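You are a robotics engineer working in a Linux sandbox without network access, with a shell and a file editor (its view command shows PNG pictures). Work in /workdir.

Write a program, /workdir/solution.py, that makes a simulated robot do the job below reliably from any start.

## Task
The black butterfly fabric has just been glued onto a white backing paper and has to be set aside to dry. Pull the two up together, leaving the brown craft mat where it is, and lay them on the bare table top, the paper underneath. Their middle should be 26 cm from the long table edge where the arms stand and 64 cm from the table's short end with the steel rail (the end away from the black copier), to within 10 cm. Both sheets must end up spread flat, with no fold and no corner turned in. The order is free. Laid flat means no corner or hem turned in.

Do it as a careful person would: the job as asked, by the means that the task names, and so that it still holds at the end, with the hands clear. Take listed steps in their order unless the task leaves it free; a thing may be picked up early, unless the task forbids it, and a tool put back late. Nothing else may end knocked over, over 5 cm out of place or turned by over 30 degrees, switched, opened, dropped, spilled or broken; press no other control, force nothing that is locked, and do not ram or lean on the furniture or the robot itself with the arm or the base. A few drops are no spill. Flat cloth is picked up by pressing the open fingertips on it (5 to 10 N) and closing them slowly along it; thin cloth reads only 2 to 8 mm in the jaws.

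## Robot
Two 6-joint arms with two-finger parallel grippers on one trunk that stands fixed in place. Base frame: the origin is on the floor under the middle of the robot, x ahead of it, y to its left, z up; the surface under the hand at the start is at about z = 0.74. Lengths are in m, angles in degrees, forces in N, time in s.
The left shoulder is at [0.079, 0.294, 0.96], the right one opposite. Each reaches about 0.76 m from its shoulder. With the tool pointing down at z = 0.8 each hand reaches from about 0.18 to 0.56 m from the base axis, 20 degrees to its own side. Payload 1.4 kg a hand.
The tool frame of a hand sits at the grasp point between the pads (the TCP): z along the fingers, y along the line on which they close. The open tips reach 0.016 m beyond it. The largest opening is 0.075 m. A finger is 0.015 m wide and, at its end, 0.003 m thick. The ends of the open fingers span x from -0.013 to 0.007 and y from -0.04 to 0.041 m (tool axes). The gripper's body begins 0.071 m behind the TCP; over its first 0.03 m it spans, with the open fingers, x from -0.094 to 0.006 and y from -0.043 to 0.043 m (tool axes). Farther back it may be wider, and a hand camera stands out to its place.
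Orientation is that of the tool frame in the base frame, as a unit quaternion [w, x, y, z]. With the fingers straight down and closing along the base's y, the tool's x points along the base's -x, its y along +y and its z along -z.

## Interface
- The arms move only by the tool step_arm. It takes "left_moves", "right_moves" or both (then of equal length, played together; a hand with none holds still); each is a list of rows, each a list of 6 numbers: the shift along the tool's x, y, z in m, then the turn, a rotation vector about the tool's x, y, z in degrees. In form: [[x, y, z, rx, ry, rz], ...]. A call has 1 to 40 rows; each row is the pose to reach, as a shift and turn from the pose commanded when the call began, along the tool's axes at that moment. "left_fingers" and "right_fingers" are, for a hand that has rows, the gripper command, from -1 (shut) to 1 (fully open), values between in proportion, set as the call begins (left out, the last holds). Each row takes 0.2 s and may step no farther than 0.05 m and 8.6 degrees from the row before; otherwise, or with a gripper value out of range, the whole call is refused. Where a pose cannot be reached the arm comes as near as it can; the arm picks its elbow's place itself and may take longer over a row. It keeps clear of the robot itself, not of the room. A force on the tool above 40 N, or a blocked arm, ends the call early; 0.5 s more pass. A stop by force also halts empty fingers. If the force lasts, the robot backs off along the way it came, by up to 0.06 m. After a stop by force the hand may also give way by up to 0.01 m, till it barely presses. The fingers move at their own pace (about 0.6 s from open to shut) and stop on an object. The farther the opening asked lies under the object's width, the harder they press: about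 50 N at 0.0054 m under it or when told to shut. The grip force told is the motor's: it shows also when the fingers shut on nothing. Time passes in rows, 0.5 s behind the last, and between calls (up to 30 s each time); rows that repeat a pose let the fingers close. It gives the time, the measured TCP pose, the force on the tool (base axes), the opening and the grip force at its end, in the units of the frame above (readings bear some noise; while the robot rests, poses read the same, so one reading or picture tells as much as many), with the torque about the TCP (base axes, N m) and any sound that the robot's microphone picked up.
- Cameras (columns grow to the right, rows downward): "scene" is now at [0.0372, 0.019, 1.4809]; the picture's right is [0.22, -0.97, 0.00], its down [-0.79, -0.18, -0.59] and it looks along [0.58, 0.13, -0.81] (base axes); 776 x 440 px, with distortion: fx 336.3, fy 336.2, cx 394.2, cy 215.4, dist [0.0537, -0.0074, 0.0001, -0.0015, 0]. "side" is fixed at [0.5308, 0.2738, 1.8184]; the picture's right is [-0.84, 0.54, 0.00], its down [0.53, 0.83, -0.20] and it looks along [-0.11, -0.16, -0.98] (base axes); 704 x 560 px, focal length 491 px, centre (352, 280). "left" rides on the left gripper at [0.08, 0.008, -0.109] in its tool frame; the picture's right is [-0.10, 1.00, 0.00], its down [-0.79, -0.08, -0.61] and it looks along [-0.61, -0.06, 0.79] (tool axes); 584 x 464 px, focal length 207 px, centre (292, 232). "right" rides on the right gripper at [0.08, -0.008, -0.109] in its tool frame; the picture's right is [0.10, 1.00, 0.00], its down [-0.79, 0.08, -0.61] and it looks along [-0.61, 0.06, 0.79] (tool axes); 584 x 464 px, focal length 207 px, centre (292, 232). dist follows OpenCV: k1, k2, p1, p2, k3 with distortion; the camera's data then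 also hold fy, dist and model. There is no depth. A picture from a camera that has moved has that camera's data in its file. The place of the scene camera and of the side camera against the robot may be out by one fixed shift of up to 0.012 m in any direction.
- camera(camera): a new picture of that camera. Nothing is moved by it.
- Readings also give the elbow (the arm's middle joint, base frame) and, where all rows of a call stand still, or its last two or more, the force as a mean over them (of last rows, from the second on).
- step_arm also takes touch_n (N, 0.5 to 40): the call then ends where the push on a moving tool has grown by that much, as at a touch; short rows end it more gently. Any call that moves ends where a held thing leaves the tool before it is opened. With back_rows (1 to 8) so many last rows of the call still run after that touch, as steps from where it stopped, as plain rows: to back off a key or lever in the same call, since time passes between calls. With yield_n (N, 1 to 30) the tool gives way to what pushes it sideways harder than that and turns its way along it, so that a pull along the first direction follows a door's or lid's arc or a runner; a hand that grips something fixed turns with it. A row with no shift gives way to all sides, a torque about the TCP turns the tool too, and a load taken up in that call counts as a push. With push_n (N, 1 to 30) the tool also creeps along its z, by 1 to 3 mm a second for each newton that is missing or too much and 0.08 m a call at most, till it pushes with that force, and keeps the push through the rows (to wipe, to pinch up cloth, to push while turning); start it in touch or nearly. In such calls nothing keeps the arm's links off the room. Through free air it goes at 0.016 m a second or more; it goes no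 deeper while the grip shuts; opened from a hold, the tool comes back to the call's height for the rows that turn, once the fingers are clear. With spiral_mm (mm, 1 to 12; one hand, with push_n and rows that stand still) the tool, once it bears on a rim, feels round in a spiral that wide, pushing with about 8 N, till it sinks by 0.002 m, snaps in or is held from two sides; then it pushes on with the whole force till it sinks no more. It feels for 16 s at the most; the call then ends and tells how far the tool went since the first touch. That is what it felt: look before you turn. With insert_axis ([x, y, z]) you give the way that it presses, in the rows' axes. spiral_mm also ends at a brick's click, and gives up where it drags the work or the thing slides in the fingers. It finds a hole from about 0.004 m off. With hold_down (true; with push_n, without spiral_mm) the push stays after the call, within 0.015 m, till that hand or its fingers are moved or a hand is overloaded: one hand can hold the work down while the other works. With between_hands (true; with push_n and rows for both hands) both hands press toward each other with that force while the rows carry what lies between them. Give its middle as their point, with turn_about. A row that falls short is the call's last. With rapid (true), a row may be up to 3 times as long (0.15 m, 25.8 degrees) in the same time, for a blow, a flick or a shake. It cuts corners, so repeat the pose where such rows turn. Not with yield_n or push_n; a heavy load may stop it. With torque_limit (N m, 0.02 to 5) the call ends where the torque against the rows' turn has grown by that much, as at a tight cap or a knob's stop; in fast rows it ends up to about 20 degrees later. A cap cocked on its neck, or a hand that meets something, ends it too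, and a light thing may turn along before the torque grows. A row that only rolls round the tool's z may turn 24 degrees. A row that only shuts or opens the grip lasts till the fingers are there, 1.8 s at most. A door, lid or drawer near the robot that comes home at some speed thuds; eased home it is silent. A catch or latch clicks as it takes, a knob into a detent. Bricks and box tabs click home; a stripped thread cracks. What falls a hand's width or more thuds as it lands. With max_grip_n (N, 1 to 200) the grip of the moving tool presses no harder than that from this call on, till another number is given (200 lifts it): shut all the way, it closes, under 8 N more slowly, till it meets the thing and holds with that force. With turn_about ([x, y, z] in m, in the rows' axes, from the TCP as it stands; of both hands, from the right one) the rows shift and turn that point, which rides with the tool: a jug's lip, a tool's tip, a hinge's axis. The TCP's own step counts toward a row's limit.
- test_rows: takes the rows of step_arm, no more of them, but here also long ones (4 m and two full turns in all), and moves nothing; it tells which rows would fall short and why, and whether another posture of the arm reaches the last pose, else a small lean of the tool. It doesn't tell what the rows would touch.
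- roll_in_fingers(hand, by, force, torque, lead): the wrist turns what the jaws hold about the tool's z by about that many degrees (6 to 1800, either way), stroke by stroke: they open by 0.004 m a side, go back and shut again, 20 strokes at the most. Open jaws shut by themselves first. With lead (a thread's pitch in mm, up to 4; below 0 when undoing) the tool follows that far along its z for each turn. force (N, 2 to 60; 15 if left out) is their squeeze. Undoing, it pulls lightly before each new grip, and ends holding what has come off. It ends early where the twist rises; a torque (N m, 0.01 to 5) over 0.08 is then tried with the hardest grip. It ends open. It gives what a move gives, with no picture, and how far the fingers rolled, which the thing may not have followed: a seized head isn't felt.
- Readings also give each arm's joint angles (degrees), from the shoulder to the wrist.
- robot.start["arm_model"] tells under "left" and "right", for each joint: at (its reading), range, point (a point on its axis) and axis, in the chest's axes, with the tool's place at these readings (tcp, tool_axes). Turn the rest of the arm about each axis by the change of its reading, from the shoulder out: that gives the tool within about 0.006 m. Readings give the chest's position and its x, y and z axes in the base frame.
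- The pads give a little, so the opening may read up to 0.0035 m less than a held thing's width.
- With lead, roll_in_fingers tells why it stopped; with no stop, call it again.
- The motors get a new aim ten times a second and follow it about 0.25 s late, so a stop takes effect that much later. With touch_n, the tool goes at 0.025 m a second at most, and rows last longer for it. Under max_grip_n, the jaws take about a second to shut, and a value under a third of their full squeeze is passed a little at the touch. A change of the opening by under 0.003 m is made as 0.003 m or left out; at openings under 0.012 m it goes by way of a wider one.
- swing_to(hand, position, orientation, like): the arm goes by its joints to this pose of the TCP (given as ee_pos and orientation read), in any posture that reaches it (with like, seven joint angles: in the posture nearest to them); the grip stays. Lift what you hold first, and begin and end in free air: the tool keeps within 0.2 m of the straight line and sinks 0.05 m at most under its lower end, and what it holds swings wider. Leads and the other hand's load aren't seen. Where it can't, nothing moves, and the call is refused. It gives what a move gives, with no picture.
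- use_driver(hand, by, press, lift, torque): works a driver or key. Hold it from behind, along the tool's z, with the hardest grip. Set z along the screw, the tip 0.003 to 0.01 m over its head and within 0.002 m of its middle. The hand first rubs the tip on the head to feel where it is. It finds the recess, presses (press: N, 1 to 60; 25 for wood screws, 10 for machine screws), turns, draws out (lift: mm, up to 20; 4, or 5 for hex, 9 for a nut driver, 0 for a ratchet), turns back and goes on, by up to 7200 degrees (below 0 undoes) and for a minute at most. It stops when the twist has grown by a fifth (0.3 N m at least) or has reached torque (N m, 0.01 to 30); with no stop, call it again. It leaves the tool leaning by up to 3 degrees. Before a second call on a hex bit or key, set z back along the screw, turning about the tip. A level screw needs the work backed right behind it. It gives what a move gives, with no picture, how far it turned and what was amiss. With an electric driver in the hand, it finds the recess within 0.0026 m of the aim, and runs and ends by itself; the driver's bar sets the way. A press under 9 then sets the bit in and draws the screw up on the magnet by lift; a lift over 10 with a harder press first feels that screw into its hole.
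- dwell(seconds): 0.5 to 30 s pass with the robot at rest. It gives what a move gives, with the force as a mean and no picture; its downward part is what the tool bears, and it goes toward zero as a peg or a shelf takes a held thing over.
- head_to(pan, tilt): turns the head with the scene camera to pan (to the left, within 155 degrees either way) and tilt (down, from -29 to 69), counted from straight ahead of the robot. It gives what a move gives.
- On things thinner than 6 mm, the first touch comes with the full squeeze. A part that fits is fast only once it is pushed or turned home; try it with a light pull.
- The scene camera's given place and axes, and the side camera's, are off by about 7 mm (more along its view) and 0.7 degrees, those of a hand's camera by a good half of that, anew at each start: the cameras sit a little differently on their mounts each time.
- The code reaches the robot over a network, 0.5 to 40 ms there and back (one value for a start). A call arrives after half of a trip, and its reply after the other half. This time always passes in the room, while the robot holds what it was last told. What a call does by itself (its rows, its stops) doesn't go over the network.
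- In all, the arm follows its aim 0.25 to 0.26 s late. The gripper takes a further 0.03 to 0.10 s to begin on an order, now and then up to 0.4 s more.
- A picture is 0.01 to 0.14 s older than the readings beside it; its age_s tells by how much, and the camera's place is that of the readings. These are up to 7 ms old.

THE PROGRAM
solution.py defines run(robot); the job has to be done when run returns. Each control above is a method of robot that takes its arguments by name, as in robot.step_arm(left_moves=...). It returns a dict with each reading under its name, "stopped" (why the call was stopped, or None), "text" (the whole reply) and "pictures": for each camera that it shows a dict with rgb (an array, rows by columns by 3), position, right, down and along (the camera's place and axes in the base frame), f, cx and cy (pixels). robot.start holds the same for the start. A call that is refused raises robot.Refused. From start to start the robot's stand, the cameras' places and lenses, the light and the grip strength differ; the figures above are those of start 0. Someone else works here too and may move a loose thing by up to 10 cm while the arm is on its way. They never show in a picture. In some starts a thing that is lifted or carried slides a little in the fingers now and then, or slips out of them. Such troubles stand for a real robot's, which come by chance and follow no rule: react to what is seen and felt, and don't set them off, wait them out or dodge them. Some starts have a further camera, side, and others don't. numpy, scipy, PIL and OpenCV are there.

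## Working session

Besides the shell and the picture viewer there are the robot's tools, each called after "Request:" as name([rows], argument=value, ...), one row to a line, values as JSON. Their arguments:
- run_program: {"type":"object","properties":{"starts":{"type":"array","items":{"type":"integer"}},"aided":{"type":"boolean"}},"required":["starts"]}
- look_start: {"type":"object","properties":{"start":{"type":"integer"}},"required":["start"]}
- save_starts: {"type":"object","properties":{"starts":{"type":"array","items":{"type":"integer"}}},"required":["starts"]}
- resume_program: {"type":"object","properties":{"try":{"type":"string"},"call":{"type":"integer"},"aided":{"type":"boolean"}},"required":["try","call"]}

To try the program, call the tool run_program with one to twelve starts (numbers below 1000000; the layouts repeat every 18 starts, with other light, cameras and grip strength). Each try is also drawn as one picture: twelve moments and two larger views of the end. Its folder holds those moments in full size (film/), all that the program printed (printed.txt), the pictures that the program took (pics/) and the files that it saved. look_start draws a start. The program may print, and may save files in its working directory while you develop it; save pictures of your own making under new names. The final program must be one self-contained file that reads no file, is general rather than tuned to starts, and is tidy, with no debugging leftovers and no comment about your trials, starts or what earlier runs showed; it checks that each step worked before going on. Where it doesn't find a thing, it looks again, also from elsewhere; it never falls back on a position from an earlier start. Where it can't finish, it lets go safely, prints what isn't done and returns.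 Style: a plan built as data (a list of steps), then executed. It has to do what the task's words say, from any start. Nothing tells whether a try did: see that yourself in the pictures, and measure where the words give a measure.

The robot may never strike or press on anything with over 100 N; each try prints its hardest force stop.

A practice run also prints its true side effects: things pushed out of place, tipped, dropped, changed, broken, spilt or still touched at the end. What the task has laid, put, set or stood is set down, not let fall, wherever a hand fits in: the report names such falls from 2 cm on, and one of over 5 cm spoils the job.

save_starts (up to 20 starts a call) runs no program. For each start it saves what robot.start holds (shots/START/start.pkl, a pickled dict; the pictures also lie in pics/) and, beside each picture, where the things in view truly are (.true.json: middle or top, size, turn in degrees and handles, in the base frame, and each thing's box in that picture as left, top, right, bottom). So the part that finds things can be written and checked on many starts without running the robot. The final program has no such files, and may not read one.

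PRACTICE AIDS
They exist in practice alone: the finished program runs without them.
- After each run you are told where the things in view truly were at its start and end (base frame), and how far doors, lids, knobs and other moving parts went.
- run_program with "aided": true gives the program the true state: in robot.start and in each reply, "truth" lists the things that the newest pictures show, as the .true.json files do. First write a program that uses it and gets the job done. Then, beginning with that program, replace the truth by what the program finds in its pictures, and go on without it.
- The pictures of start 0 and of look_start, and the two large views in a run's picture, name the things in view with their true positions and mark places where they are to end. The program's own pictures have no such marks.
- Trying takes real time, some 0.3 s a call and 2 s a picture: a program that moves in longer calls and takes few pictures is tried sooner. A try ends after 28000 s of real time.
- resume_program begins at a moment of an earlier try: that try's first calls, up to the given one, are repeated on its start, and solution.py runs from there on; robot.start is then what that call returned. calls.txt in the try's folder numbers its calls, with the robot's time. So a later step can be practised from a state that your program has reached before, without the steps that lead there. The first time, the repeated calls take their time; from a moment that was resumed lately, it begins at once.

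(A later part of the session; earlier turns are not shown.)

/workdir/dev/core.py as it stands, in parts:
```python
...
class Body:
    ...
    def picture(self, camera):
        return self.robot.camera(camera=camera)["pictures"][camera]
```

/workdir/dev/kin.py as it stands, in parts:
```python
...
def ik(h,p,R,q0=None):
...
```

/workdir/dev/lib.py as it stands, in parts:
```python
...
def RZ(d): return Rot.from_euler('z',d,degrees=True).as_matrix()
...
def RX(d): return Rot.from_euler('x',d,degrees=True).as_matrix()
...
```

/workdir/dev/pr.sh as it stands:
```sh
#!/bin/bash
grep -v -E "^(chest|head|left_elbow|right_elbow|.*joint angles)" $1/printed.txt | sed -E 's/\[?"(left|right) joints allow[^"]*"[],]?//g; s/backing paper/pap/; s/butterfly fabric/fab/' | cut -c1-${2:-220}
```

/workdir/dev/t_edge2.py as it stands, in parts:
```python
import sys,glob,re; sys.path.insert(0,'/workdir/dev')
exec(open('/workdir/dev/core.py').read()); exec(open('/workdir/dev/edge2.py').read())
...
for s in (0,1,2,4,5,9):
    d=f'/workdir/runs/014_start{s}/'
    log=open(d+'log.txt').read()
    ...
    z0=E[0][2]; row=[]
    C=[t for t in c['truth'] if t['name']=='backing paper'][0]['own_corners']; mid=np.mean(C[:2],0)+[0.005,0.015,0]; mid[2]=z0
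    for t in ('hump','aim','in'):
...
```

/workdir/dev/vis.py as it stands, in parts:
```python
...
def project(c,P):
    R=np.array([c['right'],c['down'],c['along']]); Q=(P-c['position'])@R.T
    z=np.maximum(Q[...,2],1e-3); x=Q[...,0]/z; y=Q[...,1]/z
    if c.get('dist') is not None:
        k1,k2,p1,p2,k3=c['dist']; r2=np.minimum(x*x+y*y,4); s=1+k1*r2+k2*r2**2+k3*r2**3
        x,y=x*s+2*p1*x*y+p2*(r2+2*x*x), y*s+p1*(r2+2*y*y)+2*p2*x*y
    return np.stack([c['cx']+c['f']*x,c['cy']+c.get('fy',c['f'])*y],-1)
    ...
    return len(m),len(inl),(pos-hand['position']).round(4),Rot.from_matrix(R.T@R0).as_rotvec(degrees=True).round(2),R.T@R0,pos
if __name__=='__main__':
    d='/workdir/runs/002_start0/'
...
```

```bash
cd /workdir && cat > dev/p2_see.py <<'E'


# ---------------------------------------------------------------- seeing the table

@dataclass
class Patch:
    """A rectangle on the table: its middle, its axis away from the robot, its depth and its width."""
    middle: np.ndarray
    away: np.ndarray
    depth: float
    width: float

    @property
    def left(self):
        return np.cross(UP, self.away)

    @property
    def left_edge(self):
        return self.at(0.0, self.width / 2)

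    def at(self, away, left):
        return self.middle + np.multiply.outer(away, self.away) + np.multiply.outer(left, self.left)

    def outside(self, points):
        """How far points lie beyond the outline; below zero within it."""
        offsets = points - self.middle
        return np.maximum(abs(offsets @ self.away) - self.depth / 2, abs(offsets @ self.left) - self.width / 2)

    def grid(self, step, margin=0.0):
        away, left = (np.arange(size / 2 + margin, -size / 2 - margin, -step) for size in (self.depth, self.width))
        return self.at(*np.meshgrid(away, left, indexing="ij"))


def project(shot, points):
    """The pixels at which base-frame points appear in a picture."""
    local = (points - shot["position"]) @ np.array([shot["right"], shot["down"], shot["along"]]).T
    depth = np.maximum(local[..., 2], 1e-3)
    x, y = local[..., 0] / depth, local[..., 1] / depth
    if shot.get("dist") is not None:
        k1, k2, p1, p2, k3 = shot["dist"]
        r2 = np.minimum(x * x + y * y, 4.0)
        gain = 1 + k1 * r2 + k2 * r2 ** 2 + k3 * r2 ** 3
        x, y = (x * gain + 2 * p1 * x * y + p2 * (r2 + 2 * x * x),
                y * gain + p1 * (r2 + 2 * y * y) + 2 * p2 * x * y)
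    return np.stack([shot["cx"] + shot["f"] * x, shot["cy"] + shot.get("fy", shot["f"]) * y], -1)


def sample(shot, points):
    """The colours that a picture shows at a grid of base-frame points."""
    pixels = project(shot, points).astype(np.float32)
    return cv2.remap(shot["rgb"], pixels[..., 0], pixels[..., 1], cv2.INTER_LINEAR).astype(np.float32)


def in_view(shot, points):
    pixels = project(shot, points)
    return ((pixels >= 1) & (pixels < np.array(shot["rgb"].shape[1::-1]) - 2)).all(-1)


def blur(image, sigma):
    return cv2.GaussianBlur(image, (0, 0), sigma)


def square(size):
    return np.ones((size, size), np.uint8)


def largest_blob(mask):
    count, labels, stats, _ = cv2.connectedComponentsWithStats(mask.astype(np.uint8))
    return labels == 1 + stats[1:, cv2.CC_STAT_AREA].argmax() if count > 1 else None


def enclose(points):
    """The smallest rectangle round points on the table."""
    (x, y), (depth, width), turn = cv2.minAreaRect(points[:, :2].astype(np.float32))
    quarters = round(turn / 90)
    if quarters % 2:
        depth, width = width, depth
    return Patch(np.array([x, y, TABLE_Z]), about("z", turn - 90 * quarters) @ AHEAD, depth, width)


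def brightness(rgb):
    return rgb.mean(-1)


def darkest_nearby(rgb):
    """Brightness without the small bright patches of the print."""
    return cv2.morphologyEx(brightness(rgb), cv2.MORPH_OPEN, square(9))


def find_step(shot, middle, bright_side, half_length, reach, turns, shade=brightness, pixel=0.002):
    """The straight dark-to-bright step near a guessed one, as (strength, a point on it, its normal)."""
    along, across = np.arange(-half_length, half_length, 2 * pixel), np.arange(-reach, reach, pixel)
    found = []
    for turn in turns:
        normal = about("z", turn) @ bright_side
        points = middle + along[:, None, None] * np.cross(UP, normal) + across[None, :, None] * normal
        image, seen = shade(sample(shot, points)), in_view(shot, points)
        steps = (image[:, 4:] - image[:, :-4]) * (seen[:, 4:] & seen[:, :-4]) / np.percentile(image, 90).clip(1)
        strength = np.convolve(steps.mean(0), [0.25, 0.5, 0.25], "same")
        found.append((float(strength.max()), middle + across[2 + strength.argmax()] * normal, normal))
    return max(found, key=lambda step: step[0])


def find_fabric(shot):
    """The outline of the printed fabric in a clear view, or None."""
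    points = WORK_AREA.grid(0.003)
    grey = brightness(sample(shot, points))
    level = np.percentile(grey, 80)
    black = blur((grey < 0.3 * level).astype(np.float32), 6)
    busy = blur(abs(blur(grey, 0.7) - blur(grey, 3)), 6) / level
    printed = cv2.morphologyEx(((black > 0.15) & (busy > 0.03)).astype(np.uint8), cv2.MORPH_CLOSE, square(7))
    blob = largest_blob(cv2.morphologyEx(printed, cv2.MORPH_OPEN, square(45)))
    if blob is None:
        return None
    rough = enclose(points[blob])
    sides = [(rough.away, rough.depth, rough.width), (-rough.away, rough.depth, rough.width),
             (rough.left, rough.width, rough.depth), (-rough.left, rough.width, rough.depth)]
    far, near, left, right = (find_step(shot, rough.middle + out * size / 2, out, 0.4 * length, 0.06,
                                        np.arange(-12, 12.1, 1.0), darkest_nearby) for out, size, length in sides)
    if min(far[0], left[0], right[0]) < 0.15:
        return None
    away = unit(far[2] + np.cross(left[2] - right[2], UP))
    across = np.cross(UP, away)
    middle = away * ((far[1] + near[1]) @ away) / 2 + across * ((left[1] + right[1]) @ across) / 2 + TABLE_Z * UP
    return Patch(middle, away, (far[1] - near[1]) @ away, (left[1] - right[1]) @ across)


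class Print:
    """The fabric's print as first seen, by which it is found again when partly hidden."""
    PIXEL = 0.0015

    def __init__(self, shot, outline):
        self.outline = outline
        self.image = brightness(sample(shot, outline.grid(self.PIXEL)))
        self.spots, self.marks = self.features(shot, outline.grid(self.PIXEL, 0.01))

    @staticmethod
    def features(shot, points):
        image = np.sqrt(brightness(sample(shot, points)) * 255).astype(np.uint8)
        keys, marks = cv2.SIFT_create().detectAndCompute(image, None)
        return np.array([points[int(key.pt[1] + 0.5), int(key.pt[0] + 0.5), :2] for key in keys]), marks

    def locate(self, shot):
        spots, marks = self.features(shot, WORK_AREA.grid(self.PIXEL))
        if len(spots) < 20:
            return None
        pairs = [best for best, next_best in cv2.BFMatcher().knnMatch(self.marks, marks, k=2)
                 if best.distance < 0.8 * next_best.distance]
        if len(pairs) < 12:
            return None
        before, after = self.spots[[p.queryIdx for p in pairs]], spots[[p.trainIdx for p in pairs]]
        motion, agree = cv2.estimateAffinePartial2D(before * 1000, after * 1000, ransacReprojThreshold=4.0)
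        if motion is None or agree.sum() < 12 or abs(np.linalg.norm(motion[:, 0]) - 1) > 0.1:
            return None
        middle = motion @ [*self.outline.middle[:2] * 1000, 1] / 1000
        return replace(self.outline, middle=np.r_[middle, TABLE_Z],
                       away=about("z", heading(motion[:, 0])) @ self.outline.away)

    def corner_match(self, shot, outline):
        """How well the worst of the four corners shows the print that belongs there, from 0 to 1."""
        size, slack = 30, 10
        seen = brightness(sample(shot, outline.grid(self.PIXEL, slack * self.PIXEL)))
        scores = []
        for flip in (np.s_[:, :], np.s_[::-1, :], np.s_[:, ::-1], np.s_[::-1, ::-1]):
            window = np.ascontiguousarray(seen[flip][:size + 2 * slack, :size + 2 * slack])
            corner = np.ascontiguousarray(self.image[flip][2:size, 2:size])
            scores.append(float(cv2.matchTemplate(window, corner, cv2.TM_CCOEFF_NORMED).max()))
        return min(scores)


def table_colour(rgb):
    grey = brightness(rgb)
    low, high = np.percentile(grey, [65, 90])
    return np.median(rgb[(grey >= low) & (grey <= high)], 0).clip(1)


def find_mat(shot):
    """The outline of the brown mat, or None."""
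    points = WORK_AREA.grid(0.003)
    rgb = blur(sample(shot, points), 0.7)
    red, green, blue = np.moveaxis(rgb / table_colour(rgb), -1, 0)
    brown = (blue < 0.68 * red) & (green < red) & (red > 0.5)
    blob = largest_blob(cv2.morphologyEx(brown.astype(np.uint8), cv2.MORPH_OPEN, square(5)))
    if blob is None:
        return None
    mat = enclose(points[blob])
    return mat if min(mat.depth, mat.width) > 0.25 else None


def roomiest_place(shot, wanted, mat):
    """The place near the wanted one where the sheets, and the hand at their left, keep clear of other things."""
    pixel, leeway, enough, hand_room = 0.003, 0.06, 0.035, 0.035
    points = wanted.grid(pixel, leeway + enough + hand_room)
    red = blur(sample(shot, points)[..., 0], 0.6)
    lines = cv2.morphologyEx(red, cv2.MORPH_BLACKHAT, square(7)) > 0.12 * np.median(red)
    lines = cv2.morphologyEx(cv2.dilate(lines.astype(np.uint8), square(7)), cv2.MORPH_OPEN, square(13))
    taken = (cv2.erode(lines, square(7)) > 0) | (mat.outside(points) < 0)
    room = np.minimum(cv2.distanceTransform((~taken).astype(np.uint8), cv2.DIST_L2, 3) * pixel, enough)
    rows, columns, extra = (round(size / pixel) for size in (wanted.depth, wanted.width, hand_room))
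    room = cv2.erode(room, np.ones((rows, columns + extra), np.uint8), anchor=(columns // 2 + extra, rows // 2))
    shift = np.linalg.norm(points - wanted.middle, axis=-1)
    merit = np.where(shift <= leeway, room - 0.3 * shift, -np.inf)
    return replace(wanted, middle=points.reshape(-1, 3)[merit.argmax()])
E
cat > dev/p1_core.py <<'E'
"""Pull the glued fabric up with its backing paper and lay the two on the bare table."""
from dataclasses import dataclass, replace

import cv2
import numpy as np
from scipy.spatial.transform import Rotation

TABLE_Z = 0.74
FROM_NEAR_EDGE, FROM_RAIL_END = 0.26, 0.64

HANDS = ("left", "right")
AHEAD, LEFT, UP = np.eye(3)
DOWN = np.diag([-1.0, 1.0, -1.0])
SIDEWAYS = np.array([[-1.0, 0.0, 0.0], [0.0, 0.0, -1.0], [0.0, -1.0, 0.0]])
FULL_OPENING = 0.075


def about(axis, degrees):
    return Rotation.from_euler(axis, degrees, degrees=True).as_matrix()


def unit(vector):
    return vector / np.linalg.norm(vector)


def heading(vector):
    return float(np.degrees(np.arctan2(vector[1], vector[0])))
E
cat > dev/t_see.py <<'E'
import sys,glob,time; sys.path.insert(0,'/workdir/dev')
exec(open('/workdir/dev/p1_core.py').read()); exec(open('/workdir/dev/p2_see.py').read())
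WORK_AREA=Patch(np.array([0.55,0.05,TABLE_Z]),AHEAD,0.8,1.4)
import vis,json
def load(f):
    c=json.load(open(f[:-4]+'.json')); t=c.pop('truth',None); c={k:(np.array(v) if isinstance(v,list) else v) for k,v in c.items()}
    c['rgb']=cv2.imread(f)[...,::-1].copy(); c['truth']=t; return c
def tr(c):
    t=[t for t in c['truth'] if t['name']=='butterfly fabric'][0]; C=np.array(t['own_corners']); return C.mean(0),heading(C[0]-C[1]+C[3]-C[2])
def fmt(p): return 'None' if p is None else f'{p.middle[:2].round(3)} {heading(p.away):.1f} {p.depth:.3f}x{p.width:.3f}'
if __name__=='__main__':
  for s in (0,1,2,4,5,9):
    d=f'/workdir/runs/014_start{s}/'; c=load(d+'x01_clear_scene.png'); t0=time.time()
    f=find_fabric(c); m=find_mat(c)
    near=find_step(c,np.array([0.3,0.3,TABLE_Z]),AHEAD,0.3,0.2,np.arange(-15,15.1,0.5))
    ends=[find_step(k,near[1]+0.4*near[2]+0.6*np.cross(UP,near[2]),-np.cross(UP,near[2]),0.35,0.35,[-1,0,1]) for k in (c,load(d+'x00_end_scene.png'))]
    left=np.cross(UP,near[2]); w=near[1]+0.26*near[2]+left*((ends[1][1]-near[1])@left-0.64)
    r=roomiest_place(c,replace(f,middle=w,away=near[2]),m)
    P=Print(c,f)
    print(s,'fab',fmt(f),'err',(f.middle-tr(c)[0])[:2].round(3),'mat',fmt(m),'\n  near',round(near[0],2),near[1][:2].round(3),round(heading(near[2]),1),'end',[(round(e[0],2),e[1][1].round(3)) for e in ends],w.round(3),r.middle.round(3),round(time.time()-t0,1))
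    out=[]
    for tag in ('hover','slid','ready','above','in','final'):
        k=load(glob.glob(d+f'x*_{tag}_scene.png')[0]); p=P.locate(k); a,y=tr(k)
        out.append(f'{tag}:'+('None' if p is None else f'{((p.middle-a)[:2]*1000).round()} {heading(p.away)-y:.1f}'+(f' c={P.corner_match(k,p):.2f}' if tag=='final' else '')))
    print('  ',' '.join(out),round(time.time()-t0,1))
E
python dev/t_see.py
```

```text
0 fab [ 0.404 -0.215] -0.3 0.310x0.337 err [-0.006 -0.002] mat [ 0.43  -0.206] 0.9 0.377x0.499 
  near 0.46 [0.244 0.3  ] 0.0 end [(0.23, np.float64(0.912)), (0.17, np.float64(0.9))] [0.504 0.26  0.74 ] [0.504 0.258 0.74 ] 0.5
   hover:[-6. -2.] -0.4 slid:[-5. -0.] -0.5 ready:[-5. -0.] -0.4 above:[-5. -1.] -0.5 in:[-3. -3.] -1.5 final:[-3.  3.] -0.4 c=0.91 1.7
1 fab [ 0.48 -0.28] -0.3 0.322x0.351 err [ 0.02  -0.017] mat [ 0.508 -0.271] 1.3 0.392x0.518 
  near 0.49 [0.312 0.3  ] 0.0 end [(0.32, np.float64(0.866)), (0.22, np.float64(0.872))] [0.572 0.232 0.74 ] [0.572 0.208 0.74 ] 0.5
   hover:[ 20. -17.] -0.3 slid:[ 20. -10.] -0.1 ready:[ 20. -10.] -0.1 above:[ 20. -10.] -0.1 in:[ 22. -12.] -1.0 final:[22.  1.] -0.2 c=0.92 1.9
2 fab [ 0.464 -0.216] -0.3 0.309x0.335 err [ 0.004 -0.003] mat [ 0.492 -0.207] 0.7 0.376x0.497 
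  near 0.45 [0.304 0.3  ] 0.0 end [(0.23, np.float64(0.91)), (0.16, np.float64(0.908))] [0.564 0.268 0.74 ] [0.563 0.259 0.74 ] 0.5
   hover:[ 4. -3.] -0.3 slid:[ 5. -2.] -0.3 ready:[ 5. -2.] -0.3 above:[ 5. -2.] -0.3 in:[ 7. -5.] -1.8 final:[9. 1.] -0.3 c=0.92 1.6
4 fab [ 0.472 -0.264] 0.3 0.310x0.335 err [ 0.012 -0.001] mat [ 0.497 -0.256] 1.5 0.376x0.495 
  near 0.39 [0.306 0.3  ] 0.5 end [(0.31, np.float64(0.854)), (0.17, np.float64(0.858))] [0.567 0.216 0.74 ] [0.567 0.208 0.74 ] 0.4
   hover:[12. -1.] 0.4 slid:[11. -0.] 0.4 ready:[11. -0.] 0.4 above:[11. -0.] 0.3 in:[7. 4.] -3.1 final:[8. 4.] -0.5 c=0.64 1.4
5 fab [ 0.46  -0.214] -0.7 0.311x0.341 err [ 0.    -0.001] mat [ 0.488 -0.206] 0.5 0.381x0.504 
  near 0.37 [0.304 0.3  ] -0.5 end [(0.24, np.float64(0.92)), (0.2, np.float64(0.908))] [0.564 0.27  0.74 ] [0.564 0.264 0.74 ] 0.5
   hover:[ 0. -1.] -0.7 slid:[3. 1.] -0.6 ready:[3. 2.] -0.6 above:[3. 2.] -0.6 in:[6. 0.] -1.2 final:[8. 7.] -0.9 c=0.92 1.6
9 fab [ 0.419 -0.211] -1.3 0.306x0.334 err [0.009 0.002] mat [ 0.445 -0.201] 0.0 0.375x0.492 
  near 0.4 [0.266 0.3  ] -0.5 end [(0.21, np.float64(0.893)), (0.17, np.float64(0.911))] [0.526 0.272 0.74 ] [0.527 0.257 0.74 ] 0.4
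   hover:[9. 2.] -1.3 slid:[11.  1.] -1.2 ready:[11.  1.] -1.2 above:[11.  0.] -1.2 in:[15. -2.] -2.0 final:[16. -1.] -1.4 c=0.87 1.5
```

```bash
cd /workdir/dev && cat > k5.py <<'E'
from kin import *
B=np.array([[-1.,0,0],[0,0,-1],[0,-1,0]]).T
def need(p,f):
    q0=[-30,70,60,50,30,-5]
    for a in range(40,-11,-2):
        q,e=ik('left',np.array(p),f(a),q0)
        if e>0.05 or q[2]<25: return a+2
        q0=q
    return -10
for x in (0.51,0.54,0.56):
    print(x,'held',[(h,th,need((x,y,0.74+h),lambda a:RX(th)@RZ(a)@B)) for y,h,th in ((0.405,0.05,32),(0.405,0.05,42),(0.40,0.07,45),(0.39,0.09,50),(0.37,0.12,55),(0.32,0.2,65),(0.22,0.3,65),(0.11,0.36,65))])
    print(x,'free',[(h,th,need((x,y,0.74+h),lambda a:RZ(a)@RX(th)@B)) for y,h,th in ((0.41,0.03,35),(0.42,0.025,45),(0.44,0.03,60))])
for p in ((0.45,0.06,1.10),(0.49,0.05,1.10),(0.49,0.07,1.0)): print(p,need(p,lambda a:RX(65)@RZ(a)@B))
E
python k5.py
```

```text
0.51 held [(0.05, 32, 18), (0.05, 42, 12), (0.07, 45, 10), (0.09, 50, 8), (0.12, 55, 6), (0.2, 65, 6), (0.3, 65, 16), (0.36, 65, 28)]
0.51 free [(0.03, 35, 20), (0.025, 45, 18), (0.03, 60, 16)]
0.54 held [(0.05, 32, 22), (0.05, 42, 18), (0.07, 45, 16), (0.09, 50, 14), (0.12, 55, 12), (0.2, 65, 12), (0.3, 65, 22), (0.36, 65, 34)]
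0.54 free [(0.03, 35, 26), (0.025, 45, 26), (0.03, 60, 28)]
0.56 held [(0.05, 32, 26), (0.05, 42, 22), (0.07, 45, 20), (0.09, 50, 18), (0.12, 55, 16), (0.2, 65, 16), (0.3, 65, 26), (0.36, 65, 38)]
0.56 free [(0.03, 35, 30), (0.025, 45, 32), (0.03, 60, 36)]
(0.45, 0.06, 1.1) 18
(0.49, 0.05, 1.1) 28
(0.49, 0.07, 1.0) 8
```

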